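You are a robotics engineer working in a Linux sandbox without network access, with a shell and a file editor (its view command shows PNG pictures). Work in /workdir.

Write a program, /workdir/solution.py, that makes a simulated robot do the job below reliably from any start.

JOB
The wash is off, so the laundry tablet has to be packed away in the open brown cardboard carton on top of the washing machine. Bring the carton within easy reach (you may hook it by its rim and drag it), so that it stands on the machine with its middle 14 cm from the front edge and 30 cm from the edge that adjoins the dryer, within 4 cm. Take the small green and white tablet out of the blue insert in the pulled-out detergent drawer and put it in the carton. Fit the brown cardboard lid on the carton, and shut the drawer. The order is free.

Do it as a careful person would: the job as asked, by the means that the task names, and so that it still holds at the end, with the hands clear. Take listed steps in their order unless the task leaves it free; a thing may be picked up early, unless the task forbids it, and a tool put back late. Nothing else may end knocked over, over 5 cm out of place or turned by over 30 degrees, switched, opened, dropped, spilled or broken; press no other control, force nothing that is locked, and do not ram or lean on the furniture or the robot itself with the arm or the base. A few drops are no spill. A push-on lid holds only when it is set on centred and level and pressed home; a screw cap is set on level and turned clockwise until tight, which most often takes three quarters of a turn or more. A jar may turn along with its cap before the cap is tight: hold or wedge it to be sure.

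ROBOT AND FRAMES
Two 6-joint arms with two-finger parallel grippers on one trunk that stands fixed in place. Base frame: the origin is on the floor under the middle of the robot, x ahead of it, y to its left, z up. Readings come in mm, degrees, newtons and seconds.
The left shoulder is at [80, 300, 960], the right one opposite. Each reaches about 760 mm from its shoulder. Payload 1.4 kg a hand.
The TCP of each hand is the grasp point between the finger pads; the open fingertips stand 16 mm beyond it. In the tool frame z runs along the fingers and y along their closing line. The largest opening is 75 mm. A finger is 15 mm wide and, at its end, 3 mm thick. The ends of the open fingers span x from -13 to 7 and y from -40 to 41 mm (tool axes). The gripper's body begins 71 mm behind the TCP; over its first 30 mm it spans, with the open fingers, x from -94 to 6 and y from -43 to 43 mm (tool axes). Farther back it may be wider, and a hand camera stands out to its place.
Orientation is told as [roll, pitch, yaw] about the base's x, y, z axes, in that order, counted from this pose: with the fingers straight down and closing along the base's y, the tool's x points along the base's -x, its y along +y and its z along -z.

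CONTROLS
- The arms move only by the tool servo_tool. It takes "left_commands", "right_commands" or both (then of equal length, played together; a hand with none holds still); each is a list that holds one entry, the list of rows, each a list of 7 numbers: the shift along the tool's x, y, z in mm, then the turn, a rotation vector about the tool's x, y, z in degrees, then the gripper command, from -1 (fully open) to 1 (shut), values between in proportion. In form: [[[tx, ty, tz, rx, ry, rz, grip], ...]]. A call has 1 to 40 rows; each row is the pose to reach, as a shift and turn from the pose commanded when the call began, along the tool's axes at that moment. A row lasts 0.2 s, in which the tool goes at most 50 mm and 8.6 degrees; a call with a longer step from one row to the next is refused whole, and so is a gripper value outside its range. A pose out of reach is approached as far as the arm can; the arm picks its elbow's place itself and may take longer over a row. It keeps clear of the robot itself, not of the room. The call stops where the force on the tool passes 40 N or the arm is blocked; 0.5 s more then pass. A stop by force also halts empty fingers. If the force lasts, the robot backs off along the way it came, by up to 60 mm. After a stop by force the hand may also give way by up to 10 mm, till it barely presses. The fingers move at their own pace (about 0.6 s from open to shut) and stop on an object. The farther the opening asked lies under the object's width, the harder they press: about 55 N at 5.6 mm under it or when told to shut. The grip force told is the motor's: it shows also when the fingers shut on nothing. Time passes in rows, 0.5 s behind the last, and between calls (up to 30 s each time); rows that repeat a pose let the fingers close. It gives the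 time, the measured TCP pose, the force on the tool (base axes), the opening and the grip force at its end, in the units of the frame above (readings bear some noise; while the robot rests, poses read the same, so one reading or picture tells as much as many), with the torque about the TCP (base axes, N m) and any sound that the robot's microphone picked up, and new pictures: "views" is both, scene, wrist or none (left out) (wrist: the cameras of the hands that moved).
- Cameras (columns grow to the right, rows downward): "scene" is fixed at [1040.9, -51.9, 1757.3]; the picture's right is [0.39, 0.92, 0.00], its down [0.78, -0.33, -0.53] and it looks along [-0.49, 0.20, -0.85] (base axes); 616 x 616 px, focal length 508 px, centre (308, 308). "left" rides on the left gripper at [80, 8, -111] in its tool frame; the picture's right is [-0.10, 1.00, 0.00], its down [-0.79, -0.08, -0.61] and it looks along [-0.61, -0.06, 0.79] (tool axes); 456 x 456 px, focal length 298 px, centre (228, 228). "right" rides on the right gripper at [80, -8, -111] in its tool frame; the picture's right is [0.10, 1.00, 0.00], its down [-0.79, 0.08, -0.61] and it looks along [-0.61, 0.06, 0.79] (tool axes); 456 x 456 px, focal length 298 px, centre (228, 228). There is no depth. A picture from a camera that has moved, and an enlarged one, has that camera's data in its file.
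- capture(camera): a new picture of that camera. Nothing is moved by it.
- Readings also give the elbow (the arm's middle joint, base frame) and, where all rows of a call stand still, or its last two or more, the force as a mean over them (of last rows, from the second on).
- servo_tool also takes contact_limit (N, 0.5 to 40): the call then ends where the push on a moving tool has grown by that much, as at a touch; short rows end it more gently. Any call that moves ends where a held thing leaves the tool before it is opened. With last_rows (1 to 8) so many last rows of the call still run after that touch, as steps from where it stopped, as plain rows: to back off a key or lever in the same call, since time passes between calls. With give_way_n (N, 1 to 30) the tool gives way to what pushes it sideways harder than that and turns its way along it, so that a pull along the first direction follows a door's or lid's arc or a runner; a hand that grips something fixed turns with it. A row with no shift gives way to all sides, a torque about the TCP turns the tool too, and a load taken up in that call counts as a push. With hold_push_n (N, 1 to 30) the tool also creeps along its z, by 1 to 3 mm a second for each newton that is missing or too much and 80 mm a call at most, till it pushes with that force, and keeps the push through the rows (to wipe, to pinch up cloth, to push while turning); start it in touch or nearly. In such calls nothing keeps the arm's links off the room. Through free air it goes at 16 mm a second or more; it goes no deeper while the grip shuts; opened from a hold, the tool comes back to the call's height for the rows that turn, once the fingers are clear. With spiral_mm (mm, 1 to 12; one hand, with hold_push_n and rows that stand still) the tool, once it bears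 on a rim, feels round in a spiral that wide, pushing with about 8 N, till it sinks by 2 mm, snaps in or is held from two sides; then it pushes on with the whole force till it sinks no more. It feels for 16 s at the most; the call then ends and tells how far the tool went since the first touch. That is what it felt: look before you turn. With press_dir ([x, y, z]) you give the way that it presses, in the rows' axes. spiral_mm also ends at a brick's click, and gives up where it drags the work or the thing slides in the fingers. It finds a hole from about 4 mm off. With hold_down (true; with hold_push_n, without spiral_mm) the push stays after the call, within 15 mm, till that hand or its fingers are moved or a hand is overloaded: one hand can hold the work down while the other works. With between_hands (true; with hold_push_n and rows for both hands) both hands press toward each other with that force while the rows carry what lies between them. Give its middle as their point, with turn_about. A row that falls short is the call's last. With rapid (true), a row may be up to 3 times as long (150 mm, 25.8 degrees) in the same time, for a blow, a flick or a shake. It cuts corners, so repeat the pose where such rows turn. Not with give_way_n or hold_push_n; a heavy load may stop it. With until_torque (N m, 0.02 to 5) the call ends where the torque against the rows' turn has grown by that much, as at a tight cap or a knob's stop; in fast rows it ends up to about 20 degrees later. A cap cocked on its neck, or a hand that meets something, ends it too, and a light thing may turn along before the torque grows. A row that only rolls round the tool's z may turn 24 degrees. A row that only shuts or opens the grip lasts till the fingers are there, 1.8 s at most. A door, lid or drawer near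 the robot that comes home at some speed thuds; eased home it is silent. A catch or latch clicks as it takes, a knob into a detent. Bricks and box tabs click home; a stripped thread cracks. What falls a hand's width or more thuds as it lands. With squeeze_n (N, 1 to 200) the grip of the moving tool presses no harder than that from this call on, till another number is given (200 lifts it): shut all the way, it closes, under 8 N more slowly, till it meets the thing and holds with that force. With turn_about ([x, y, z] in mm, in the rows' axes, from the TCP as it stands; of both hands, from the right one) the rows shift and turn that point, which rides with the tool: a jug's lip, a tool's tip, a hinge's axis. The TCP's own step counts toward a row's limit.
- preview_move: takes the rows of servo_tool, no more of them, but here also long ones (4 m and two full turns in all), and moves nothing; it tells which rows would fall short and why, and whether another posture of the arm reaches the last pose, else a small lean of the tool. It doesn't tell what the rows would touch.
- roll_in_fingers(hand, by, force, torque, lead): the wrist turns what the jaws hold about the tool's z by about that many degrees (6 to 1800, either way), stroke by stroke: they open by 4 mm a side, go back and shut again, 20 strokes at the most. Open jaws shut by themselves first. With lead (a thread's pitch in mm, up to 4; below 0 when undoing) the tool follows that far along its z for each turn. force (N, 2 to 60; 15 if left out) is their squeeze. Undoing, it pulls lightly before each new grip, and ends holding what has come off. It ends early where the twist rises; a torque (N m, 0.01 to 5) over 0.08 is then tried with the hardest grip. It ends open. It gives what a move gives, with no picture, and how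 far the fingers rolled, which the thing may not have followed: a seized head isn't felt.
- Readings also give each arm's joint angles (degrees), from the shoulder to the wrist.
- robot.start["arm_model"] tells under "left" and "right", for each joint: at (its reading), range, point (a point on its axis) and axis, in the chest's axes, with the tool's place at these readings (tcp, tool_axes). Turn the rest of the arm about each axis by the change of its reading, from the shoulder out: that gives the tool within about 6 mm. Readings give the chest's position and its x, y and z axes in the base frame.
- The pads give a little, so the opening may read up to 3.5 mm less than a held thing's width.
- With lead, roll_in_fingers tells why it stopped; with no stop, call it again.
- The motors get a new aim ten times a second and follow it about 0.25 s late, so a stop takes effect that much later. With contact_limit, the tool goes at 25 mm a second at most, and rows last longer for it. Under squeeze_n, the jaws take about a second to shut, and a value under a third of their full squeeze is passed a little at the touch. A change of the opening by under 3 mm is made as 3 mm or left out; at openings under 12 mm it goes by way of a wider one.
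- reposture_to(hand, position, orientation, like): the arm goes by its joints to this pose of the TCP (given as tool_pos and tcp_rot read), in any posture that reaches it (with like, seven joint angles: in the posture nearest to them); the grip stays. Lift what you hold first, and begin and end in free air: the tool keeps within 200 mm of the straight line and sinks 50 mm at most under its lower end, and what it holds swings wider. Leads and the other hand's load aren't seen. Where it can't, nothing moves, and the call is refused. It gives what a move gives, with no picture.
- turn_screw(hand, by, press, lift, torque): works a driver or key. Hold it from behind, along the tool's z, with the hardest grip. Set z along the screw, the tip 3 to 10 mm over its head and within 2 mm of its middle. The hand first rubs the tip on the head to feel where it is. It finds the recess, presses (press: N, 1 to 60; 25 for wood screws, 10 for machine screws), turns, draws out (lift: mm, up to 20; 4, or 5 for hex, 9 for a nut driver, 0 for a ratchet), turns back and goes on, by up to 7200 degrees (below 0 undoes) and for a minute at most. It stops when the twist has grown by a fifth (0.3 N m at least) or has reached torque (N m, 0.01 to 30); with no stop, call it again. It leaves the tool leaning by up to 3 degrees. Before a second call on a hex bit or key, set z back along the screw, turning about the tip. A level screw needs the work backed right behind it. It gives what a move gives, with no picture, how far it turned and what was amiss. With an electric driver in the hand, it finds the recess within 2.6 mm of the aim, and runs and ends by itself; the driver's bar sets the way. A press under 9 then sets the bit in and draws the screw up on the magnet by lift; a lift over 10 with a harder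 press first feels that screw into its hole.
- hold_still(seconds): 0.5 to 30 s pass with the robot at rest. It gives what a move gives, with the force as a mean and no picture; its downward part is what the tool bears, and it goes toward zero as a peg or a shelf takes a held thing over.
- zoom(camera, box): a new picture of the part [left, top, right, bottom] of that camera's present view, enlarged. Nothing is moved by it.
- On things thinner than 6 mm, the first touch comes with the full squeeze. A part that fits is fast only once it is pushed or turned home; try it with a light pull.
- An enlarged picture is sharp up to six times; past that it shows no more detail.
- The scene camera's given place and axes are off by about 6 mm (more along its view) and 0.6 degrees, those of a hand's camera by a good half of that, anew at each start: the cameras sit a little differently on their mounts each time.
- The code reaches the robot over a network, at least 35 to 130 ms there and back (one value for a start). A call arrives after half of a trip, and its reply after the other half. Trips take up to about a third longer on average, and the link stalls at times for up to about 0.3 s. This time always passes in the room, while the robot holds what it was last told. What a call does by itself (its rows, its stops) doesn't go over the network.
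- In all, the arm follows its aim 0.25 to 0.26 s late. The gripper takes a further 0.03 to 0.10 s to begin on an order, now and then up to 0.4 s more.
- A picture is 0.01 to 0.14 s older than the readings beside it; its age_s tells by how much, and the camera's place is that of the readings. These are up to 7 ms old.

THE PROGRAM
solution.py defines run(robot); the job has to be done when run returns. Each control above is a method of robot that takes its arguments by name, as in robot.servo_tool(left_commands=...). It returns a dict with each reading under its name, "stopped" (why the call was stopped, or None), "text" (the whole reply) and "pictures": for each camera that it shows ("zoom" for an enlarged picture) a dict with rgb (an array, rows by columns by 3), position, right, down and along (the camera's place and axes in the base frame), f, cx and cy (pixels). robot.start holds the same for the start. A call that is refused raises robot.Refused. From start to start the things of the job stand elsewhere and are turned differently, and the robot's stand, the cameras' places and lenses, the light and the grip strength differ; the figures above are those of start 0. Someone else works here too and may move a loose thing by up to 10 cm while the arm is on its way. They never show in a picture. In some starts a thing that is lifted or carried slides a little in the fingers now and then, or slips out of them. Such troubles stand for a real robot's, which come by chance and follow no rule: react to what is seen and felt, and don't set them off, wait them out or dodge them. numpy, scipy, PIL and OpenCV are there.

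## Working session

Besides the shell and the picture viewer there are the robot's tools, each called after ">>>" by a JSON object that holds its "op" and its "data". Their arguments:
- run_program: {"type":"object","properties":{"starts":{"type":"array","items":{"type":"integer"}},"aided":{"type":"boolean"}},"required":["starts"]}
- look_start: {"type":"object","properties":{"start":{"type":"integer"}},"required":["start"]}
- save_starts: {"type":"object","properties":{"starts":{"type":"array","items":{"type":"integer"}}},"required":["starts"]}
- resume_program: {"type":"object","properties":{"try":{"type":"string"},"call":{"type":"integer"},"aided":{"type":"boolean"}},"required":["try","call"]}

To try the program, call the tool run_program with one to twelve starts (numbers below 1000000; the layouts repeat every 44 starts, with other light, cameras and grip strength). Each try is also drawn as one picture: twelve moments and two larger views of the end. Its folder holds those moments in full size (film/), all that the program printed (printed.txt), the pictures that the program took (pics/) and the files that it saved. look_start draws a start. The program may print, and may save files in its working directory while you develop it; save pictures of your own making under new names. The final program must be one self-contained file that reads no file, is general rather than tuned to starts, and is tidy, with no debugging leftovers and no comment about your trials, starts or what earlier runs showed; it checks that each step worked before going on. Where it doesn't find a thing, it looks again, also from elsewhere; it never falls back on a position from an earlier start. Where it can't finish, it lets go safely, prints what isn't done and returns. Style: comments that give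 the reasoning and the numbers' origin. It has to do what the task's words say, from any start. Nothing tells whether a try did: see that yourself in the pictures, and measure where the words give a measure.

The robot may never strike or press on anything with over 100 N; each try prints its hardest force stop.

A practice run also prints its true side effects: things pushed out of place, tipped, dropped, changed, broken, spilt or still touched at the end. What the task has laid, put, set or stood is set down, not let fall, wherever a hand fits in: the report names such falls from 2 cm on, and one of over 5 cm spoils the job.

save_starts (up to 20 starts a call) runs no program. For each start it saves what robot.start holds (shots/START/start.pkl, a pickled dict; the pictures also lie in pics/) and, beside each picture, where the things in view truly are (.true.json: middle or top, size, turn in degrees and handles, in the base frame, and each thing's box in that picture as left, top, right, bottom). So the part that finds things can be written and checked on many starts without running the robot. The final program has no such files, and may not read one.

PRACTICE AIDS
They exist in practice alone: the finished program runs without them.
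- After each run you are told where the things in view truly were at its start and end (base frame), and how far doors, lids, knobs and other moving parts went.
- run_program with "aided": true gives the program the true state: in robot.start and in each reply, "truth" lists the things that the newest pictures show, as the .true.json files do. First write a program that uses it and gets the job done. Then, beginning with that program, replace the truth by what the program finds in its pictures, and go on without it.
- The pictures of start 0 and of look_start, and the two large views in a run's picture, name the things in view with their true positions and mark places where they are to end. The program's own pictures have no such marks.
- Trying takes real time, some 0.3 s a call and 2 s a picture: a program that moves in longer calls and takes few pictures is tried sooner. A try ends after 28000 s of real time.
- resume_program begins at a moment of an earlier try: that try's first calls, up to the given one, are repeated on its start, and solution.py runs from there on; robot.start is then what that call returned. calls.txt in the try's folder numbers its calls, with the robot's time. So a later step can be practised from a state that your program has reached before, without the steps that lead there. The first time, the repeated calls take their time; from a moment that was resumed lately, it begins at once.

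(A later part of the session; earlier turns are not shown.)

View /workdir/dev/m.png

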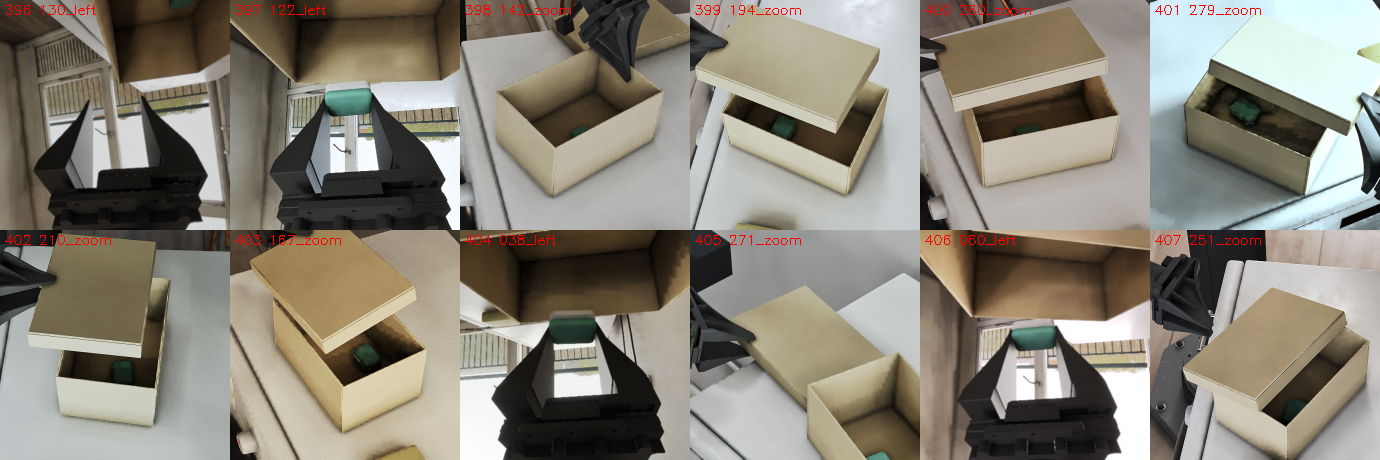

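View /workdir/runs/052_start404/film.png

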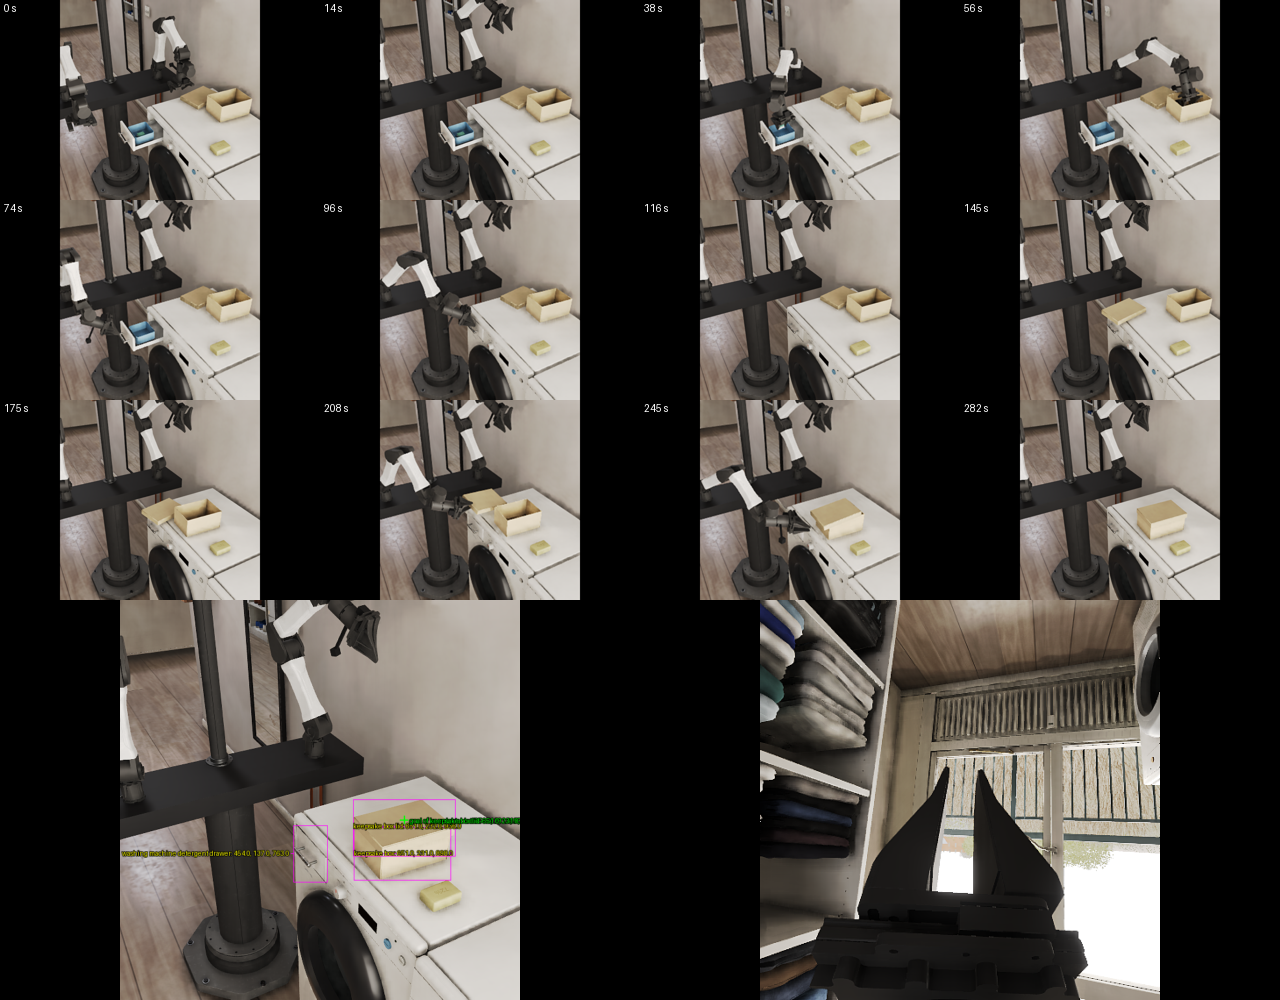

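>>> {"op": "run_program", "data": {"starts": [408,409,410,411,412,413,414,415,416,417,418,419]}}

```text
start 408: the program ran to its end; ended at 147 s after 150 calls; force stops 0; side effects: none; picture: runs/053_start408/film.png
truly, at the start (base frame, mm): keepsake box middle [640.0, 379.0, 898.0], turned -146.0 degrees; washing machine top top [590.0, 260.0, 850.0], turned -90.0 degrees; laundry tablet middle [404.0, -58.0, 754.0], turned -90.0 degrees; keepsake box lid middle [384.0, 288.0, 862.0], turned 104.0 degrees; washing machine detergent drawer middle [404.0, -83.0, 763.0], slid to 170.0 (shut 0.0, open 170.0); washing machine programme dial middle [582.0, 19.0, 779.0], turned to 0.0 degrees (shut 0.0, open 300.0); detergent insert middle [404.0, -58.0, 766.0], turned 0.0 degrees; laundry soap bar middle [810.0, 134.0, 864.0], turned -90.0 degrees; washing machine start key middle [777.0, 27.0, 775.0], slid to -0.0 (shut 0.0, open 2.0); washing machine power key middle [832.0, 27.0, 775.0], slid to -0.0 (shut 0.0, open 2.0); washing machine door middle [588.0, 11.0, 510.0], turned to 0.0 degrees (shut 0.0, open 125.0)
truly, at the end (base frame, mm): keepsake box middle [579.0, 180.0, 898.0], turned -146.0 degrees; washing machine top top [590.0, 260.0, 850.0], turned -90.0 degrees; laundry tablet middle [584.0, 222.0, 862.0], turned -143.0 degrees; keepsake box lid middle [397.0, 85.0, 862.0], turned 104.0 degrees; washing machine detergent drawer middle [404.0, 87.0, 763.0], slid to -0.0 (shut 0.0, open 170.0)
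truly, parts that move: washing machine detergent drawer slides from 0 (shut) to 170 (open) mm: 170 at the start, -0 to 170 on the way, -0 at the end; washing machine programme dial turns from 0 (shut) to 300 (open) degrees: 0 at the start, 0 to 0 on the way, 0 at the end; washing machine start key slides from 0 (shut) to 2 (open) mm: -0 at the start, -0 to -0 on the way, -0 at the end; washing machine power key slides from 0 (shut) to 2 (open) mm: -0 at the start, -0 to -0 on the way, -0 at the end; washing machine door turns from 0 (shut) to 125 (open) degrees: 0 at the start, 0 to 0 on the way, 0 at the end
Setback: neither hand can reach the tablet
Setback: neither hand can reach the tablet
Setback: neither hand can reach the tablet
Setback: neither hand can reach the tablet
Setback: neither hand can reach the tablet
Setback: neither hand can reach the tablet
Setback: neither hand can reach the tablet
Setback: neither hand can reach the tablet
Setback: neither hand can reach the tablet
Setback: neither hand can reach the tablet
Setback: neither hand can reach the tablet
Setback: neither hand can reach the tablet
Setback: neither hand can reach the tablet
Setback: neither hand can reach the tablet
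Not done: the tablet isn't in the carton; the lid isn't home

start 409: the program ran to its end; ended at 305 s after 232 calls; force stops 0; side effects: none; picture: runs/053_start409/film.png
truly, at the start (base frame, mm): keepsake box middle [758.0, 208.0, 898.0], turned 20.0 degrees; washing machine top top [690.0, 210.0, 850.0], turned -90.0 degrees; laundry tablet middle [504.0, -108.0, 754.0], turned -90.0 degrees; keepsake box lid middle [509.0, 178.0, 862.0], turned 46.0 degrees; washing machine detergent drawer middle [504.0, -133.0, 763.0], slid to 170.0 (shut 0.0, open 170.0); detergent insert middle [504.0, -108.0, 766.0], turned 0.0 degrees; washing machine programme dial middle [682.0, -31.0, 779.0], turned to 0.0 degrees (shut 0.0, open 300.0)
truly, at the end (base frame, mm): keepsake box middle [682.0, 152.0, 898.0], turned -12.0 degrees; keepsake box lid middle [683.0, 153.0, 936.0], turned -12.0 degrees; washing machine detergent drawer middle [504.0, 37.0, 763.0], slid to 0.0 (shut 0.0, open 170.0)
truly, parts that move: washing machine detergent drawer slides from 0 (shut) to 170 (open) mm: 170 at the start, 0 to 170 on the way, 0 at the end; washing machine programme dial turns from 0 (shut) to 300 (open) degrees: 0 at the start, 0 to 0 on the way, 0 at the end; washing machine start key slides from 0 (shut) to 2 (open) mm: -0 at the start, -0 to -0 on the way, -0 at the end; washing machine power key slides from 0 (shut) to 2 (open) mm: -0 at the start, -0 to -0 on the way, -0 at the end; washing machine drum turns from 0 (shut) to 360 (open) degrees: 0 at the start, 0 to 0 on the way, 0 at the end; washing machine door turns from 0 (shut) to 125 (open) degrees: 0 at the start, 0 to 0 on the way, 0 at the end
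Done.

start 410: the program ran to its end; ended at 350 s after 230 calls; force stops 0; side effects: none; picture: runs/053_start410/film.png
truly, at the start (base frame, mm): keepsake box middle [615.0, -346.0, 898.0], turned -158.0 degrees; washing machine top top [686.0, -318.0, 850.0], turned 135.0 degrees; laundry tablet middle [593.0, 38.0, 754.0], turned 135.0 degrees; keepsake box lid middle [741.0, -141.0, 862.0], turned 161.0 degrees; washing machine detergent drawer middle [575.0, 56.0, 763.0], slid to 170.0 (shut 0.0, open 170.0); laundry soap bar middle [400.0, -343.0, 864.0], turned 135.0 degrees; washing machine power key middle [350.0, -325.0, 775.0], slid to -0.0 (shut 0.0, open 2.0); washing machine start key middle [389.0, -286.0, 775.0], slid to -0.0 (shut 0.0, open 2.0); washing machine programme dial middle [521.0, -142.0, 779.0], turned to 0.0 degrees (shut 0.0, open 300.0); detergent insert middle [593.0, 38.0, 766.0], turned -135.0 degrees
truly, at the end (base frame, mm): keepsake box middle [633.0, -242.0, 898.0], turned 172.0 degrees; washing machine top top [686.0, -318.0, 850.0], turned 135.0 degrees; keepsake box lid middle [631.0, -243.0, 936.0], turned 172.0 degrees; washing machine detergent drawer middle [695.0, -64.0, 763.0], slid to 0.0 (shut 0.0, open 170.0); tumble dryer programme dial middle [170.0, -464.0, 779.0], turned to 0.0 degrees (shut 0.0, open 210.0); laundry soap bar middle [400.0, -343.0, 864.0], turned 135.0 degrees; washing machine power key middle [350.0, -325.0, 775.0], slid to -0.0 (shut 0.0, open 2.0); washing machine start key middle [389.0, -286.0, 775.0], slid to -0.0 (shut 0.0, open 2.0)
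truly, parts that move: washing machine detergent drawer slides from 0 (shut) to 170 (open) mm: 170 at the start, -0 to 170 on the way, 0 at the end; washing machine power key slides from 0 (shut) to 2 (open) mm: -0 at the start, -0 to -0 on the way, -0 at the end; washing machine start key slides from 0 (shut) to 2 (open) mm: -0 at the start, -0 to -0 on the way, -0 at the end; washing machine programme dial turns from 0 (shut) to 300 (open) degrees: 0 at the start, 0 to 0 on the way, 0 at the end; washing machine door turns from 0 (shut) to 125 (open) degrees: 0 at the start, 0 to 0 on the way, 0 at the end; washing machine drum turns from 0 (shut) to 360 (open) degrees: 0 at the start, 0 to 0 on the way, 0 at the end; tumble dryer programme dial turns from 0 (shut) to 210 (open) degrees: 0 at the start, 0 to 0 on the way, 0 at the end
Done.

start 411: the program ran to its end; ended at 321 s after 224 calls; force stops 0; side effects: none; picture: runs/053_start411/film.png
truly, at the start (base frame, mm): keepsake box middle [588.0, -461.0, 898.0], turned 132.0 degrees; washing machine top top [686.0, -318.0, 850.0], turned 135.0 degrees; laundry tablet middle [593.0, 38.0, 754.0], turned 135.0 degrees; keepsake box lid middle [718.0, -112.0, 862.0], turned 103.0 degrees; washing machine detergent drawer middle [575.0, 56.0, 763.0], slid to 170.0 (shut 0.0, open 170.0); laundry soap bar middle [403.0, -346.0, 864.0], turned 135.0 degrees; detergent insert middle [593.0, 38.0, 766.0], turned -135.0 degrees
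truly, at the end (base frame, mm): keepsake box middle [631.0, -260.0, 898.0], turned 144.0 degrees; keepsake box lid middle [633.0, -260.0, 936.0], turned 144.0 degrees; washing machine detergent drawer middle [695.0, -64.0, 763.0], slid to 0.0 (shut 0.0, open 170.0)
truly, parts that move: washing machine detergent drawer slides from 0 (shut) to 170 (open) mm: 170 at the start, -0 to 170 on the way, 0 at the end; washing machine programme dial turns from 0 (shut) to 300 (open) degrees: 0 at the start, 0 to 0 on the way, 0 at the end; washing machine start key slides from 0 (shut) to 2 (open) mm: -0 at the start, -0 to -0 on the way, -0 at the end; washing machine power key slides from 0 (shut) to 2 (open) mm: -0 at the start, -0 to -0 on the way, -0 at the end; washing machine door turns from 0 (shut) to 125 (open) degrees: 0 at the start, 0 to 0 on the way, 0 at the end
Done.

start 412: the program ran to its end; ended at 285 s after 212 calls; force stops 1, the hardest at 40 N; side effects: none; picture: runs/053_start412/film.png
truly, at the start (base frame, mm): keepsake box middle [783.0, 331.0, 898.0], turned -178.0 degrees; washing machine top top [640.0, 210.0, 850.0], turned -90.0 degrees; laundry tablet middle [454.0, -108.0, 754.0], turned -90.0 degrees; keepsake box lid middle [467.0, 133.0, 862.0], turned -136.0 degrees; washing machine detergent drawer middle [454.0, -133.0, 763.0], slid to 170.0 (shut 0.0, open 170.0); detergent insert middle [454.0, -108.0, 766.0], turned 0.0 degrees; washing machine programme dial middle [632.0, -31.0, 779.0], turned to 0.0 degrees (shut 0.0, open 300.0)
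truly, at the end (base frame, mm): keepsake box middle [629.0, 147.0, 898.0], turned -179.0 degrees; washing machine top top [640.0, 210.0, 850.0], turned -90.0 degrees; keepsake box lid middle [629.0, 148.0, 936.0], turned -179.0 degrees; washing machine detergent drawer middle [454.0, 37.0, 763.0], slid to -0.0 (shut 0.0, open 170.0)
truly, parts that move: washing machine detergent drawer slides from 0 (shut) to 170 (open) mm: 170 at the start, -0 to 170 on the way, -0 at the end; washing machine programme dial turns from 0 (shut) to 300 (open) degrees: 0 at the start, 0 to 0 on the way, 0 at the end; washing machine start key slides from 0 (shut) to 2 (open) mm: -0 at the start, -0 to -0 on the way, -0 at the end; washing machine power key slides from 0 (shut) to 2 (open) mm: -0 at the start, -0 to -0 on the way, -0 at the end; washing machine door turns from 0 (shut) to 125 (open) degrees: 0 at the start, 0 to 0 on the way, 0 at the end
Done.

start 413: the program ran to its end; ended at 305 s after 229 calls; force stops 0; side effects: none; picture: runs/053_start413/film.png
truly, at the start (base frame, mm): keepsake box middle [714.0, 377.0, 898.0], turned 9.0 degrees; washing machine top top [640.0, 210.0, 850.0], turned -90.0 degrees; laundry tablet middle [454.0, -108.0, 754.0], turned -90.0 degrees; keepsake box lid middle [494.0, 332.0, 862.0], turned 96.0 degrees; washing machine detergent drawer middle [454.0, -133.0, 763.0], slid to 170.0 (shut 0.0, open 170.0); detergent insert middle [454.0, -108.0, 766.0], turned 0.0 degrees; washing machine programme dial middle [632.0, -31.0, 779.0], turned to 0.0 degrees (shut 0.0, open 300.0)
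truly, at the end (base frame, mm): keepsake box middle [635.0, 141.0, 898.0], turned -82.0 degrees; keepsake box lid middle [636.0, 143.0, 936.0], turned 98.0 degrees; washing machine detergent drawer middle [454.0, 37.0, 763.0], slid to -0.0 (shut 0.0, open 170.0)
truly, parts that move: washing machine detergent drawer slides from 0 (shut) to 170 (open) mm: 170 at the start, -0 to 170 on the way, -0 at the end; washing machine programme dial turns from 0 (shut) to 300 (open) degrees: 0 at the start, 0 to 0 on the way, 0 at the end; washing machine start key slides from 0 (shut) to 2 (open) mm: -0 at the start, -0 to -0 on the way, -0 at the end; washing machine power key slides from 0 (shut) to 2 (open) mm: -0 at the start, -0 to -0 on the way, -0 at the end; washing machine door turns from 0 (shut) to 125 (open) degrees: 0 at the start, 0 to 0 on the way, 0 at the end
Done.

start 414: the program ran to its end; ended at 234 s after 177 calls; force stops 0; side effects: none; picture: runs/053_start414/film.png
truly, at the start (base frame, mm): keepsake box middle [660.0, 563.0, 898.0], turned 127.0 degrees; washing machine top top [590.0, 460.0, 850.0], turned -90.0 degrees; laundry tablet middle [404.0, 142.0, 754.0], turned -90.0 degrees; keepsake box lid middle [384.0, 515.0, 862.0], turned 84.0 degrees; washing machine detergent drawer middle [404.0, 117.0, 763.0], slid to 170.0 (shut 0.0, open 170.0)
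truly, at the end (base frame, mm): keepsake box middle [586.0, 385.0, 898.0], turned 101.0 degrees; keepsake box lid middle [586.0, 386.0, 936.0], turned 101.0 degrees; washing machine detergent drawer middle [404.0, 287.0, 763.0], slid to -0.0 (shut 0.0, open 170.0); folded t-shirt middle [374.0, -804.0, 1109.0], turned 179.0 degrees; folded t-shirt middle [384.0, -806.0, 1165.0], turned 179.0 degrees; folded t-shirt middle [381.0, -808.0, 1193.0], turned 179.0 degrees; folded t-shirt middle [383.0, -805.0, 1081.0], turned 180.0 degrees; folded t-shirt middle [382.0, -814.0, 1137.0], turned -180.0 degrees
truly, parts that move: washing machine detergent drawer slides from 0 (shut) to 170 (open) mm: 170 at the start, -0 to 170 on the way, -0 at the end; washing machine programme dial turns from 0 (shut) to 300 (open) degrees: 0 at the start, 0 to 0 on the way, 0 at the end; washing machine start key slides from 0 (shut) to 2 (open) mm: -0 at the start, -0 to -0 on the way, -0 at the end; washing machine power key slides from 0 (shut) to 2 (open) mm: -0 at the start, -0 to -0 on the way, -0 at the end; washing machine door turns from 0 (shut) to 125 (open) degrees: 0 at the start, 0 to 0 on the way, 0 at the end
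Done.

start 415: the program ran to its end; ended at 254 s after 195 calls; force stops 0; side effects: none; picture: runs/053_start415/film.png
truly, at the start (base frame, mm): keepsake box middle [669.0, 567.0, 898.0], turned 147.0 degrees; washing machine top top [590.0, 460.0, 850.0], turned -90.0 degrees; laundry tablet middle [404.0, 142.0, 754.0], turned -90.0 degrees; keepsake box lid middle [375.0, 565.0, 862.0], turned -73.0 degrees; washing machine detergent drawer middle [404.0, 117.0, 763.0], slid to 170.0 (shut 0.0, open 170.0)
truly, at the end (base frame, mm): keepsake box middle [587.0, 383.0, 898.0], turned 86.0 degrees; keepsake box lid middle [587.0, 384.0, 936.0], turned -94.0 degrees; washing machine detergent drawer middle [404.0, 287.0, 763.0], slid to 0.0 (shut 0.0, open 170.0); folded t-shirt middle [375.0, -802.0, 1221.0], turned -179.0 degrees; folded t-shirt middle [384.0, -806.0, 1165.0], turned 179.0 degrees; folded t-shirt middle [374.0, -804.0, 1109.0], turned 179.0 degrees; folded t-shirt middle [381.0, -808.0, 1193.0], turned 179.0 degrees; folded t-shirt middle [382.0, -814.0, 1137.0], turned -180.0 degrees; folded t-shirt middle [383.0, -805.0, 1081.0], turned 180.0 degrees
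truly, parts that move: washing machine detergent drawer slides from 0 (shut) to 170 (open) mm: 170 at the start, -0 to 170 on the way, 0 at the end; washing machine programme dial turns from 0 (shut) to 300 (open) degrees: 0 at the start, 0 to 0 on the way, 0 at the end; washing machine start key slides from 0 (shut) to 2 (open) mm: -0 at the start, -0 to -0 on the way, -0 at the end; washing machine power key slides from 0 (shut) to 2 (open) mm: -0 at the start, -0 to -0 on the way, -0 at the end; washing machine door turns from 0 (shut) to 125 (open) degrees: 0 at the start, 0 to 0 on the way, 0 at the end
Done.

start 416: the program ran to its end; ended at 279 s after 207 calls; force stops 0; side effects: none; picture: runs/053_start416/film.png
truly, at the start (base frame, mm): keepsake box middle [741.0, 379.0, 898.0], turned 8.0 degrees; washing machine top top [590.0, 360.0, 850.0], turned -90.0 degrees; laundry tablet middle [404.0, 42.0, 754.0], turned -90.0 degrees; keepsake box lid middle [453.0, 229.0, 862.0], turned 100.0 degrees; washing machine detergent drawer middle [404.0, 17.0, 763.0], slid to 170.0 (shut 0.0, open 170.0); detergent insert middle [404.0, 42.0, 766.0], turned 0.0 degrees; washing machine programme dial middle [582.0, 119.0, 779.0], turned to 0.0 degrees (shut 0.0, open 300.0)
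truly, at the end (base frame, mm): keepsake box middle [595.0, 261.0, 898.0], turned 24.0 degrees; keepsake box lid middle [596.0, 261.0, 936.0], turned 24.0 degrees; washing machine detergent drawer middle [404.0, 186.0, 763.0], slid to 0.3 (shut 0.0, open 170.0)
truly, parts that move: washing machine detergent drawer slides from 0 (shut) to 170 (open) mm: 170 at the start, -0 to 170 on the way, 0.3 at the end; washing machine programme dial turns from 0 (shut) to 300 (open) degrees: 0 at the start, 0 to 0 on the way, 0 at the end; washing machine start key slides from 0 (shut) to 2 (open) mm: -0 at the start, -0 to -0 on the way, -0 at the end; washing machine power key slides from 0 (shut) to 2 (open) mm: -0 at the start, -0 to -0 on the way, -0 at the end; washing machine door turns from 0 (shut) to 125 (open) degrees: 0 at the start, 0 to 0 on the way, 0 at the end
Done.

start 417: the program ran to its end; ended at 301 s after 207 calls; force stops 0; side effects: none; picture: runs/053_start417/film.png
truly, at the start (base frame, mm): keepsake box middle [389.0, 895.0, 898.0], turned 133.0 degrees; washing machine top top [375.0, 672.0, 850.0], turned -45.0 degrees; laundry tablet middle [468.0, 315.0, 754.0], turned -45.0 degrees; keepsake box lid middle [281.0, 613.0, 862.0], turned -15.0 degrees; washing machine detergent drawer middle [486.0, 297.0, 763.0], slid to 170.0 (shut 0.0, open 170.0); detergent insert middle [468.0, 315.0, 766.0], turned 45.0 degrees; washing machine programme dial middle [540.0, 496.0, 779.0], turned to 0.0 degrees (shut 0.0, open 300.0); washing machine door middle [549.0, 494.0, 510.0], turned to 0.0 degrees (shut 0.0, open 125.0); washing machine start key middle [672.0, 640.0, 775.0], slid to -0.0 (shut 0.0, open 2.0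)
truly, at the end (base frame, mm): keepsake box middle [418.0, 593.0, 898.0], turned -168.0 degrees; keepsake box lid middle [417.0, 592.0, 936.0], turned 12.0 degrees; washing machine detergent drawer middle [366.0, 418.0, 763.0], slid to -0.0 (shut 0.0, open 170.0)
truly, parts that move: washing machine detergent drawer slides from 0 (shut) to 170 (open) mm: 170 at the start, -0 to 170 on the way, -0 at the end; washing machine programme dial turns from 0 (shut) to 300 (open) degrees: 0 at the start, 0 to 0 on the way, 0 at the end; washing machine door turns from 0 (shut) to 125 (open) degrees: 0 at the start, 0 to 0 on the way, 0 at the end; washing machine start key slides from 0 (shut) to 2 (open) mm: -0 at the start, -0 to -0 on the way, -0 at the end; washing machine power key slides from 0 (shut) to 2 (open) mm: -0 at the start, -0 to -0 on the way, -0 at the end; tumble dryer programme dial turns from 0 (shut) to 210 (open) degrees: 0 at the start, 0 to 0 on the way, 0 at the end
Done.

start 418: the program ran to its end; ended at 277 s after 196 calls; force stops 1, the hardest at 40 N; side effects: none; picture: runs/053_start418/film.png
truly, at the start (base frame, mm): keepsake box middle [627.0, 595.0, 898.0], turned 35.0 degrees; washing machine top top [590.0, 460.0, 850.0], turned -90.0 degrees; laundry tablet middle [404.0, 142.0, 754.0], turned -90.0 degrees; keepsake box lid middle [381.0, 530.0, 862.0], turned -86.0 degrees; washing machine detergent drawer middle [404.0, 117.0, 763.0], slid to 170.0 (shut 0.0, open 170.0)
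truly, at the end (base frame, mm): keepsake box middle [585.0, 377.0, 898.0], turned 81.0 degrees; keepsake box lid middle [585.0, 376.0, 936.0], turned -99.0 degrees; washing machine detergent drawer middle [404.0, 287.0, 763.0], slid to 0.0 (shut 0.0, open 170.0); folded t-shirt middle [375.0, -802.0, 1221.0], turned -179.0 degrees; folded t-shirt middle [384.0, -806.0, 1165.0], turned 179.0 degrees; folded t-shirt middle [381.0, -808.0, 1193.0], turned 179.0 degrees; folded t-shirt middle [374.0, -804.0, 1109.0], turned 179.0 degrees; folded t-shirt middle [382.0, -814.0, 1137.0], turned -180.0 degrees; folded t-shirt middle [383.0, -805.0, 1081.0], turned 180.0 degrees
truly, parts that move: washing machine detergent drawer slides from 0 (shut) to 170 (open) mm: 170 at the start, -0 to 170 on the way, 0 at the end; washing machine door turns from 0 (shut) to 125 (open) degrees: 0 at the start, 0 to 0 on the way, 0 at the end; washing machine programme dial turns from 0 (shut) to 300 (open) degrees: 0 at the start, 0 to 0 on the way, 0 at the end; washing machine start key slides from 0 (shut) to 2 (open) mm: -0 at the start, -0 to -0 on the way, -0 at the end
Setback: the lid has been moved
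Done.

start 419: the program ran to its end; ended at 284 s after 208 calls; force stops 0; side effects: none; picture: runs/053_start419/film.png
truly, at the start (base frame, mm): keepsake box middle [712.0, 526.0, 898.0], turned -88.0 degrees; washing machine top top [590.0, 360.0, 850.0], turned -90.0 degrees; laundry tablet middle [404.0, 42.0, 754.0], turned -90.0 degrees; keepsake box lid middle [387.0, 458.0, 862.0], turned -135.0 degrees; washing machine detergent drawer middle [404.0, 17.0, 763.0], slid to 170.0 (shut 0.0, open 170.0); washing machine programme dial middle [582.0, 119.0, 779.0], turned to 0.0 degrees (shut 0.0, open 300.0); detergent insert middle [404.0, 42.0, 766.0], turned 0.0 degrees; laundry soap bar middle [810.0, 310.0, 864.0], turned -90.0 degrees
truly, at the end (base frame, mm): keepsake box middle [582.0, 279.0, 898.0], turned -42.0 degrees; washing machine top top [590.0, 360.0, 850.0], turned -90.0 degrees; keepsake box lid middle [583.0, 280.0, 936.0], turned 138.0 degrees; washing machine detergent drawer middle [404.0, 187.0, 763.0], slid to -0.0 (shut 0.0, open 170.0)
truly, parts that move: washing machine detergent drawer slides from 0 (shut) to 170 (open) mm: 170 at the start, -0 to 170 on the way, -0 at the end; washing machine programme dial turns from 0 (shut) to 300 (open) degrees: 0 at the start, 0 to 0 on the way, 0 at the end; washing machine power key slides from 0 (shut) to 2 (open) mm: -0 at the start, -0 to -0 on the way, -0 at the end; washing machine door turns from 0 (shut) to 125 (open) degrees: 0 at the start, 0 to 0 on the way, 0 at the end
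Done.
```

```bash
cd /workdir; cat src/50_scene.py; ls runs/053_start408/pics | grep png | tr '\n' ' '
```

```text
# ---------------------------------------------------------------- what stands where

FLAT_SPREAD = (8, 8, 1.5, 0.3, 0.3, 4)      # how far off a thing on the machine's top may be
SLID_SPREAD = (12, 12, 1.5, 0.3, 0.3, 7)    # one that has just been slid
INSERT_SPREAD = (8, 8, 0.3, 0.1, 0.1, 4)    # the insert, which lies loose in the drawer
FREE_SPREAD = (9, 9, 9, 4, 4, 4)            # one on the carton
HELD_SPREAD = (8, 8, 8, 6, 6, 4)            # one in the hand, about its grasp
ARM_SPREAD = (8, 8, 8, 2.5, 2.5, 2.5)       # and the hand itself, from where it is read
WAYS = np.stack(combinations((0, -1, 1), (0, -1, 1), (0,)), -1)     # a box's middle, sides and corners
SURE = 0.75                                 # share of the edges in sight that a true fit has
WHOLE = 0.72                                # the tablet's match when none of it is hidden


def levelled(pose, size):
    return standing(*pose[:2, 3], TOP + size[2] / 2, yaw_of(pose))


def displacement(a, b):
    """How far a box's corner has gone at the most between two poses."""
    return norm(placed(a, corners(LID)) - placed(b, corners(LID))).max()


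class Scene:
    """Finds the things and keeps their poses in the base frame."""

    def __init__(self, link, arms):
        self.link, self.arms = link, arms
        self.camera_error, self.mounts = np.zeros(6), {}
        self.picture = self.overview = self.white = None
        self.machine = self.carton = self.lid = self.soap = self.insert = self.tablet = None
        self.drawer_out, self.packed = DRAWER_TRAVEL, False
        self.left_places = []               # where a thing last seemed to be gone from

    # -- pictures

    def view(self, picture):
        view = View(picture, self.camera_error, self.white)
        for arm in self.arms.values():
            view.hide_balls(*arm.balls())
        return view

    def wide_view(self):
        self.picture = self.link.call("capture", camera="scene")["pictures"]["scene"]
        self.overview = self.view(self.picture)
        return self.overview

    def close_view(self, point, radius):
        """An enlarged picture of what lies within a radius of a point."""
        whole = self.overview
        size = whole.cover.shape[0]
        side = int(np.clip(2 * radius * whole.focal / whole.depth(point), size / 6, size))
        left, top = (int(np.clip(c - side / 2, 0, size - side)) for c in whole.pixels(point))
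        reply = self.link.call("zoom", camera="scene", box=[left, top, left + side, top + side])
        return self.view(reply["pictures"]["zoom"])

    def hand_view(self, arm):
        """The first picture, taken with the fingers open and empty, tells how the camera sits."""
        view = View(self.link.call("capture", camera=arm.hand)["pictures"][arm.hand])
        if arm.hand not in self.mounts:
            self.mounts[arm.hand] = find_mount(view, arm.pose, arm.opening)
        view.camera = arm.pose @ self.mounts[arm.hand]
        balls = hand_balls(arm.opening)
        view.hide_balls(placed(arm.pose, balls[:, :3]), balls[:, 3] - 3)
        return view

    def hidden(self, centres, radii, points):
        """The share of the points that balls (..., n, 3) hide from the scene camera."""
        rays = points - self.overview.eye
        lengths = norm(rays)
        centres = centres - self.overview.eye
        along = centres @ np.swapaxes(rays / lengths[..., None], -1, -2)
        covers = (norm(centres)[..., None] ** 2 - along ** 2 < (radii[:, None] + 6) ** 2)
        return (covers & (along < lengths[..., None, :])).any(-2).mean(-1)

    # -- finding

    def find_box(self, view, size, beside=(), hiding=()):
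        """A box that stands on the machine beside others, and maybe behind some; or None."""
        others = [*beside, *hiding]
        fits = []
        for strict in (1.0, 0.6, 0.35):
            fits += [fit_box(view, pose, size, FLAT_SPREAD, others)
                     for pose in search_box(view, self.machine, size, others, strict)]
            fits = [(pose, support, share) for pose, support, share in fits
                    if share > 0.3 and all(footprint_gap(pose, size, *box) > -12 for box in beside)]
            pose, support, _ = max(fits, key=lambda fit: fit[1] * fit[2] ** 0.3, default=(None, 0, 0))
            if support >= SURE:
                return pose
        # A third of the first box's outline may be lost against the other one, tan on tan.
        return pose if support >= SURE - 0.17 and not others else None

    def locate(self):
        """Finds the machine and trues the camera; tells whether that worked."""
        self.camera_error = np.zeros(6)
        view = self.wide_view()
        machine = find_machine(view)
        if machine is None:
            return False
        self.machine = machine
        x, y = combinations(np.linspace(LEFT + 20, RIGHT - 20, 30), np.linspace(FRONT + 40, BACK - 20, 30))
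        spots = view.pixels(placed(machine, np.stack([x, y, 0 * x + TOP], -1)))
        colours = np.stack([sample(np.float32(self.picture["rgb"][..., i]), spots) for i in range(3)], -1)
        self.white = np.median(colours[sample(view.bright, spots) > 0.8], 0)
        view, boxes = self.view(self.picture), []
        for size in (CARTON, LID):
            pose = self.find_box(view, size, boxes)
            if pose is not None:
                spot = view.on_level(view.pixels(pose[:3, 3]), TOP + size[2] / 2)
                boxes.append((standing(*spot, yaw_of(pose)), size))
        self.camera_error, self.machine = calibrate(view, machine, boxes)
        self.overview = self.view(self.picture)
        self.insert = self.machine @ shift(z=INSERT_RIM - INSERT[2] / 2)
        return True

    def sight_boxes(self):
        """Carton and lid, anywhere on the machine's top; None for one that isn't found."""
        carton = self.find_box(self.overview, CARTON)
        return carton, self.find_box(self.overview, LID, [] if carton is None else [(carton, CARTON)])

    def sight_soap(self):
        """Notes the soap, to keep clear of it; out of sight, it stays where it was seen."""
        for patch in blobs(cv2.GaussianBlur(self.overview.lime, (0, 0), 1.5) > 0.09):
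            spots = self.overview.on_level(patch, TOP + 0.7 * SOAP[2])
            (x, y), (length, width), yaw = cv2.minAreaRect(np.float32(spots[:, :2]))
            if 1200 < length * width < 12000 and self.inset(np.array([x, y, TOP])) > -100:
                self.soap = standing(x, y, TOP + SOAP[2] / 2, yaw), np.array([length, width, SOAP[2]])
                break

    def survey(self):
        """Finds the things in the whole picture and measures them in enlarged ones."""
        self.wide_view()
        self.sight_soap()
        # What held before is tried first, since a shut carton may pass for an open one.
        attempts = (self.find_covered, self.find_apart) if self.covered else (self.find_apart, self.find_covered)
        if not any(attempt() for attempt in attempts):
            raise Unseen("the carton and the lid aren't both to be seen")

    def find_apart(self):
        """Measures carton and lid where each stands on the machine; tells whether they do."""
        rough_carton, rough_lid = self.sight_boxes()
        if rough_carton is None or rough_lid is None:
            return False
        carton = self.measure(rough_carton, CARTON, FLAT_SPREAD, [(rough_lid, LID)])
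        lid = self.measure(rough_lid, LID, FLAT_SPREAD, [(rough_carton, CARTON)])
        if lid is None:                     # it may have tipped over an edge
            lid = self.measure(rough_lid, LID, FREE_SPREAD, [(rough_carton, CARTON)])
        if carton is None or lid is None:
            return False
        self.carton, self.lid = levelled(carton, CARTON), levelled(lid, LID)
        return True

    def find_covered(self):
        guesses = search_box(self.overview, self.machine, CARTON, strict=0.6)[:2]
        return self.measure_covered(guesses + ([] if self.carton is None else [self.carton]))

    def measure_covered(self, guesses):
        """Measures a lid on the carton, seated or askew, and the carton by what shows below it."""
        if not guesses:
            return False
        view = self.close_view(guesses[0][:3, 3] + [0, 0, 20], 195)
        lid = self.fit_on_top(view, guesses)
        if lid is None:
            return False
        guesses = [*guesses, *levelled(lid, CARTON) @ moved(22 * WAYS)]
        carton, support, _ = max((fit_box(view, guess, CARTON, FLAT_SPREAD, [(lid, LID)]) for guess in guesses),
                                 key=lambda fit: fit[1])
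        if support >= SURE - 0.15:
            self.carton, self.lid = levelled(carton, CARTON), lid
        return support >= SURE - 0.15

    def fit_on_top(self, view, cartons):
        """The lid's pose, tried from all the ways it may lie on a carton that stands about there."""
        starts = [*askew(SKIRT * WAYS, 17 * WAYS), *askew(SKIRT * WAYS[1:], 40 * WAYS[1:]), shift(z=SKIRT) @ SEAT]
        fits = [fit_box(view, carton @ start, LID, FREE_SPREAD, behind=[(carton, CARTON)])
                for carton in cartons for start in starts]
        x, y = combinations(*(np.linspace(-0.42, 0.42, 12) * side for side in LID[:2]))
        for lid, support, _ in sorted(fits, key=lambda fit: -fit[1]):
            # An open carton has nearly the outline of a shut one, but a dark inside.
            spots = placed(lid, np.stack([x, y, 0 * x + LID[2] / 2], -1))
            face = sample(view.bright, view.pixels(spots[view.shows(spots)]))
            if support >= SURE and len(face) and np.percentile(face, 10) > 0.6 * np.percentile(face, 90):
                return lid
        return None

    @property
    def covered(self):
        return self.lid is not None and self.lid[2, 3] > RIM - 2 * LID[2]

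    def low_sides(self):
        """The carton's sides toward which the lid slopes; a skirt on the rim makes 7 degrees or more."""
        normal = (inverse(self.carton) @ self.lid)[:3, 2]
        return [np.sign(normal[i]) * np.eye(3)[i] for i in (0, 1) if abs(normal[i]) > np.sin(np.radians(3.3))]

    @property
    def seated(self):
        return self.covered and not self.low_sides() and self.lid[2, 3] < (self.carton @ SEAT)[2, 3] + SKIRT / 2

    def measure(self, guess, size, spread, others=(), behind=()):
        """A box's pose from an enlarged picture: None if it isn't there, the guess if it is hidden."""
        pose, support, share = fit_box(self.close_view(guess[:3, 3], 165), guess, size, spread, others, behind)
        if share < 0.15:
            return guess
        return pose if support >= SURE - 0.05 else None

    def measure_held(self, tool, held, **around):
        """The lid in a hand that holds it about so; its skirt's foot and top edge are easily mixed up."""
        guess = tool @ held
        pose, support = fit_box_loosely(self.close_view(guess[:3, 3], 165), guess, LID, HELD_SPREAD,
                                        inverse(held)[:3, 3], np.outer((0, -12, 12), (0, 0, 1)), **around)
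        if support < SURE - 0.05:
            raise Setback("the lid isn't to be seen in the hand")
        return pose

    def shape(self, thing):
        """A thing as a box to be fitted: its pose, its size, its outline's look, and what may lie behind."""
        if thing == "tablet":               # its green half, less the round edges, is bluer than its ground
            return self.tablet @ shift(z=TABLET[2] / 4), TABLET * [1, 1, 0.5] - 1.2, BLUE_EDGE, []
        return {"carton": (self.carton, CARTON, TAN_EDGE, [(self.lid, LID)]),
                "lid": (self.lid, LID, TAN_EDGE, [(self.carton, CARTON)]),
                "insert": (self.insert, INSERT, BLUE_EDGE, []),
                "drawer": (*self.drawer_blocks(self.drawer_out)[0], BRIGHT_EDGE, [])}[thing]

    def hand_error(self, arm, view, thing, point, hint=np.zeros(3)):
        """How far beside a point on a thing the hand has to aim to meet it; also trues the view.

        The hand's camera shares the error of the arm's readings, up to 20 mm at the fingertips, so
        it sees the thing where the readings have to go.  An unsure fit leaves it at the hint.
        """
        pose, size, look, behind = self.shape(thing)
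        pivot = placed(inverse(pose) @ arm.pose, [[0, 0, -HAND_LENGTH / 2]])[0]
        steps = 11 * np.array([(0, 0), (1, 0), (-1, 0), (0, 1), (0, -1)]) @ view.camera[:3, :2].T
        # The lid has a dark seam just under its top edge, so only its outline is trusted.
        seen, support = fit_box_loosely(view, moved(hint) @ pose, size, ARM_SPREAD, pivot, steps,
                                        look=look, behind=behind, creases=thing != "lid")
        error = seen @ inverse(pose) if support > 0.5 else moved(hint)
        print("fix", thing, round(support, 2), (placed(seen @ inverse(pose), [point])[0] - point).round())
        view.camera = inverse(error) @ view.camera
        return placed(error, [point])[0] - point

    def grasp_error(self, grasp):
        """How far beside its place on the lid the upper finger has shut, seen as grey on the tan top.

        The hand's camera sees the lid nearly edge on, so it tells heights well but distances badly.
        Where no grey shows, the finger is at least as far off as the edge.  A poor match gives nothing.
        """
        lid = self.measure(self.lid, LID, FREE_SPREAD, [(self.carton, CARTON)])
        if lid is None:
            return np.zeros(3)
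        finger = placed(lid @ grasp, (FINGER_CORNERS + [0, LID[2] / 2, 0]) * [1, grasp[2, 1], 1])
        tip = finger[0]
        view = self.close_view(tip, 100)
        view.cover[:] = np.inf
        near = view.outline(moved(tip), [70, 70, 0]) & view.outline(lid @ shift(z=LID[2] / 2), (LID - 8) * [1, 1, 0])
        grey = np.float32(-view.cardboard(1.0) * (near & ~view.outline(self.carton, CARTON)))
        reach = int(24 * view.focal / view.depth(tip))
        match = cv2.matchTemplate(np.pad(grey, reach), np.float32(view.silhouette(finger)), cv2.TM_CCORR).ravel()
        steps = np.stack(combinations(*2 * [np.arange(-reach, reach + 1)])[::-1], -1)
        best = np.argmax(match - 0.15 * norm(steps) ** 2)
        error = view.on_level(view.pixels(tip) + steps[best], tip[2]) - tip
        print("dbg finger", error.round(1), round(match[best] / ((grey > 0).sum() + 1), 2), step_between(self.lid, lid).round(1))
        return error * (match[best] > 0.6 * (grey > 0).sum() - 30)

    def stands_still(self, thing):
        """Someone else works here, so carton and lid are looked at again just before they are touched."""
        if thing not in ("carton", "lid"):
            return True
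        pose, size, _, near = self.shape(thing)
        if any(displacement(pose, place) < 12 for place in self.left_places):
            return True                     # found there again, so that alarm was false
        now = self.measure(pose, size, FLAT_SPREAD, *(((), near) if self.covered else (near, ())))
        if now is not None and displacement(now, pose) < 12:
            return True
        self.left_places = [pose, pose @ turn("z", 180)]
        return False

    def find_carton(self, lid=None):
        """Finds the carton anew while a hand is at work, maybe with the lid in it."""
        lid = [(self.lid if lid is None else lid, LID)]
        found = self.find_box(self.wide_view(), CARTON, hiding=lid)
        found = None if found is None else self.measure(found, CARTON, FLAT_SPREAD, lid)
        if found is None:
            raise Unseen("the carton isn't to be seen any more")
        self.carton = levelled(found, CARTON)

    def follow_lid(self, step):
        """Measures the lid after a finger has slid by that step on it; tells whether it was found."""
        if self.covered:
            return self.measure_covered([moved(share * step) @ self.carton for share in (0.7, 1, 0.3)])
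        self.lid = moved(0.95 * step) @ self.lid
        now = self.measure(self.lid, LID, SLID_SPREAD, [(self.carton, CARTON)])
        if now is not None:
            self.lid = levelled(now, LID)
        return now is not None

    def sight_tablet(self, view, least=0.25):
        """The tablet's pose, on whatever it lies on, if a patch matches it that well."""
        green, blue = (cv2.GaussianBlur(image / (view.bright + 0.15), (0, 0), 1.5) for image in (view.green, view.blue))
        surfaces = ((TOP + LID[2], self.on_lid), (TOP, self.on_top), (INSERT_FLOOR, self.in_drawer))
        fits = [fit_tablet(view, patch, floor) for patch in blobs(green > 0.17) for floor, holds in surfaces
                if holds(view.on_level(patch.mean(0), floor + TABLET[2]) - [0, 0, TABLET[2]])]
        if not (self.packed or any(match > least for _, match in fits)):
            # Fallen back upside down, it shows as white in the blue, where no rim or panel is in the way.
            inside = view.outline(self.insert @ shift(z=INSERT[2] / 2), (INSERT - 16) * [1, 1, 0]) & (view.cover > 1e5)
            for pose, size in (self.drawer_blocks(self.drawer_out)[0], self.body):
                inside &= ~view.outline(pose, size + 8)
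            fits = [fit_tablet(view, patch, INSERT_FLOOR) for patch in blobs(inside & (blue < 0.12))]
            fits = [(pose @ turn("x", 180), match) for pose, match in fits if match > 0.25]
        pose, match = max(fits, key=lambda fit: fit[1], default=(None, 0))
        if match <= least:
            return None
        # One that is partly hidden and hasn't moved is better known from before.
        stayed = match < WHOLE and self.tablet is not None and norm(pose[:3, 3] - self.tablet[:3, 3]) < 12
        return self.tablet if stayed else pose

    def find_tablet(self):
        """Looks all over the machine, then closely; a tablet out of sight stays where it was seen."""
        seen = self.sight_tablet(self.overview)
        if seen is not None or not self.packed:
            view = self.close_view((self.insert if seen is None else seen)[:3, 3], 100)
            closer = self.sight_tablet(view)
            seen = seen if closer is None else closer
            panel = self.drawer_blocks(self.drawer_out)[0]
            insert, support, _ = fit_box(view, self.insert, INSERT, INSERT_SPREAD, [panel], look=BLUE_EDGE)
            if support >= SURE - 0.15:      # its round corners bear nothing out
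                self.insert = standing(*insert[:2, 3], self.insert[2, 3], yaw_of(insert))
        self.note_tablet(seen)

    def check_drawer(self):
        """A drawer whose blue insert still shows isn't shut."""
        y = np.arange(-INSERT_HALF, FRONT, 5.0)
        spots = placed(self.machine, np.stack([0 * y, y, 0 * y + INSERT_RIM], -1))
        blue = sample(cv2.GaussianBlur(self.overview.blue, (0, 0), 1.5), self.overview.pixels(spots)) > 0.09
        if blue.sum() > 2:
            self.drawer_out = max(self.drawer_out, DRAWER_TRAVEL - INSERT_HALF - y[blue].min())

    def note_tablet(self, seen):
        if seen is not None:
            self.tablet = seen
            self.packed = (np.abs((inverse(self.carton) @ seen)[:3, 3]) < CARTON / 2).all()

    # -- places

    def local(self, points):
        return placed(inverse(self.machine), np.reshape(points, (-1, 3))).reshape(np.shape(points))

    def inset(self, points):
        """How far points lie within the machine's flat top, seen from above."""
        x, y = np.moveaxis(self.local(points)[..., :2], -1, 0)
        return np.min([x - LEFT, RIGHT - x, y - SHOULDER, BACK - y], 0)

    def on_top(self, point):
        return self.inset(point) > 0

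    def on_lid(self, point):
        return self.lid is not None and distance_to([(self.lid, LID)], point[None])[0] < 3

    def in_drawer(self, point):
        x, y, _ = self.local(point)
        return abs(x) < PANEL_HALF and PANEL_FACE < y < FRONT

    def footing(self, poses, size, load=(0.0, 0.0)):
        """How far an upright box may be out of place before a load on it tips it off the top.

        The load must lie within the part of the outline that the top bears.  That part shrinks at
        a stroke when a side slips over an edge, so it is tried on smaller tops too.
        """
        run = np.linspace(-0.5, 0.5, 25)
        ring = np.array([p for t in run for p in ((t, -0.5, 0), (t, 0.5, 0), (-0.5, t, 0), (0.5, t, 0))]) * size
        ways = np.radians(np.arange(0, 360, 7.5))
        reach = np.float32((ring[:, :2] - load) @ np.array([np.cos(ways), np.sin(ways)]))
        inset = self.inset(placed(poses, ring))[..., None]
        return np.min([less + np.maximum(np.where(inset > less, reach, -100).max(-2).min(-1), 0)
                       for less in (0, 8, 16, 24)], 0)

    def way(self, start, end, size, other):
        """Poses that take a box over the top past another and the small things, straight or in a bow."""
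        loose = self.tablet is not None and not self.packed and self.tablet[2, 3] < TOP + TABLET[2]
        tablet = (self.tablet, TABLET) if loose and self.on_top(self.tablet[:3, 3]) else None
        run = np.linspace(0, 1, 11)
        step = end[:3, 3] - start[:3, 3]
        aside = np.cross([0, 0, 1], step) / max(norm(step), 1)
        yaws = yaw_of(start) + run * wrapped(yaw_of(end) - yaw_of(start))
        for bow in (0, 35, -35, 70, -70, 120, -120):
            spots = start[:3, 3] + np.outer(run, step) + np.outer(4 * bow * run * (1 - run), aside)
            poses = standing(*spots.T, yaws)
            margins = [WALL - 10 - self.local(placed(poses, corners(size)))[..., 1].max(-1)]
            margins += [footprint_gap(poses, size, *box) - spare
                        for box, spare in ((other, 10), (self.soap, 18), (tablet, 35)) if box is not None]
            if all((margin >= min(0, margin[0] - 2)).all() for margin in margins):
                footing = self.footing(poses, size)
                if footing.min() >= min(30, footing[0] - 2, footing[-1] - 2):
                    return poses
        return None

    def off_goal(self, poses):
        return norm(self.local(poses[..., :3, 3])[..., :2] - GOAL)

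    @property
    def stage(self):
        """Where the open carton is to stand.  Fitting the lid pushes it on by about 14 mm, and a
        shut carton is far easier pushed than pulled, so this is short of the goal."""
        goal = placed(self.machine, [[*GOAL, TOP]])[0]
        toward = min((arm_base(hand) - goal for hand in HANDS), key=norm) * [1, 1, 0]
        return goal + 14 * toward / norm(toward)

    def off_stage(self, poses):
        return norm(poses[..., :2, 3] - self.stage[:2])

    def beyond_goal(self, poses):
        """How far a thing would have to be pulled toward the robot."""
        goal = placed(self.machine, [[*GOAL, TOP]])[0]
        return (poses[..., :3, 3] - goal) @ (goal - self.stage) / norm(goal - self.stage)

    @property
    def body(self):
        return block((LEFT, FRONT, 0), (RIGHT, BACK, TOP), self.machine)

    def drawer_blocks(self, out):
        """The drawer's panel first, then its handle, tray and insert."""
        frame = self.machine @ shift(y=DRAWER_TRAVEL - out)
        parts = [block((-PANEL_HALF, PANEL_FACE, 740), (PANEL_HALF, PANEL_FACE + 13, PANEL_TOP), frame),
                 block((-43, PANEL_FACE - 32, 768), (43, PANEL_FACE, 782), frame)]
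        if out > 10:
            parts += [block((-80, PANEL_FACE, 720), (80, FRONT, INSERT_FLOOR - 2), frame),
                      *hollow(frame @ inverse(self.machine) @ self.insert, INSERT, 3)[:4]]
        return parts

    def blocks(self, arm, carton=True, lid=True, drawer=True):
        """All that an arm has to keep clear of."""
        other = next(a for a in self.arms.values() if a is not arm)
        base, shoulder = arm_base(arm.hand), arm_base(other.hand)
        found = [self.body,
                 block((RIGHT, FRONT - 25, 0), (RIGHT + 620, BACK, TOP), self.machine),     # dryer
                 block((100, FRONT - 30, 0), (RIGHT, FRONT, 803), self.machine),            # dial, keys, door
                 # With the fingertips truly in place, the wrist may still be 20 mm from where it is read.
                 block((-2000, WALL - 20, 0), (2000, WALL + 500, 2500), self.machine),
                 block(BEAM[0] - 12, BEAM[1] + 12),         # the robot itself keeps this far from it
                 block((-75, -30, 850), (-15, 30, 2000)),
                 block(base - [35, 35, 100], base + [35, 35, 20]),
                 block(shoulder - [60, 60, 100], shoulder + [80, 60, 110]),
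                 *other.hull()]
        if self.soap is not None:
            found.append(self.soap)
        if drawer:
            found += self.drawer_blocks(self.drawer_out)
        if carton and self.carton is not None:
            found += hollow(self.carton, CARTON, CARD)
        if lid and self.lid is not None:
            found.append((self.lid, LID))
        return found
000_left.png 000_right.png 000_scene.png 001_left.png 003_right.png 005_scene.png 009_scene.png 010_scene.png 011_zoom.png 012_zoom.png 013_zoom.png 018_left.png 032_zoom.png 034_left.png 043_scene.png 044_zoom.png 045_zoom.png 050_right.png 068_scene.png 069_zoom.png 070_zoom.png 074_zoom.png 076_left.png 082_zoom.png 084_zoom.png 089_scene.png 090_zoom.png 091_zoom.png 095_zoom.png 098_left.png 105_zoom.png 109_zoom.png 114_scene.png 115_zoom.png 116_zoom.png 117_zoom.png 118_scene.png 119_zoom.png 120_zoom.png 121_zoom.png 122_scene.png 123_zoom.png 124_zoom.png 125_zoom.png 126_scene.png 127_zoom.png 128_zoom.png 129_zoom.png 130_scene.png 131_zoom.png 132_zoom.png 133_zoom.png 134_scene.png 135_zoom.png 136_zoom.png 137_zoom.png 138_scene.png 139_zoom.png 140_zoom.png 141_zoom.png 142_scene.png 143_zoom.png 144_zoom.png 145_zoom.png 146_scene.png 147_zoom.png 148_zoom.png 149_zoom.png 150_scene.png 151_zoom.png 152_zoom.png 153_zoom.png 154_scene.png 155_zoom.png 156_zoom.png 157_zoom.png 158_scene.png 159_zoom.png 160_zoom.png 161_zoom.png 162_scene.png 163_zoom.png 164_zoom.png 165_zoom.png 166_scene.png 167_zoom.png 168_zoom.png 169_zoom.png 
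```

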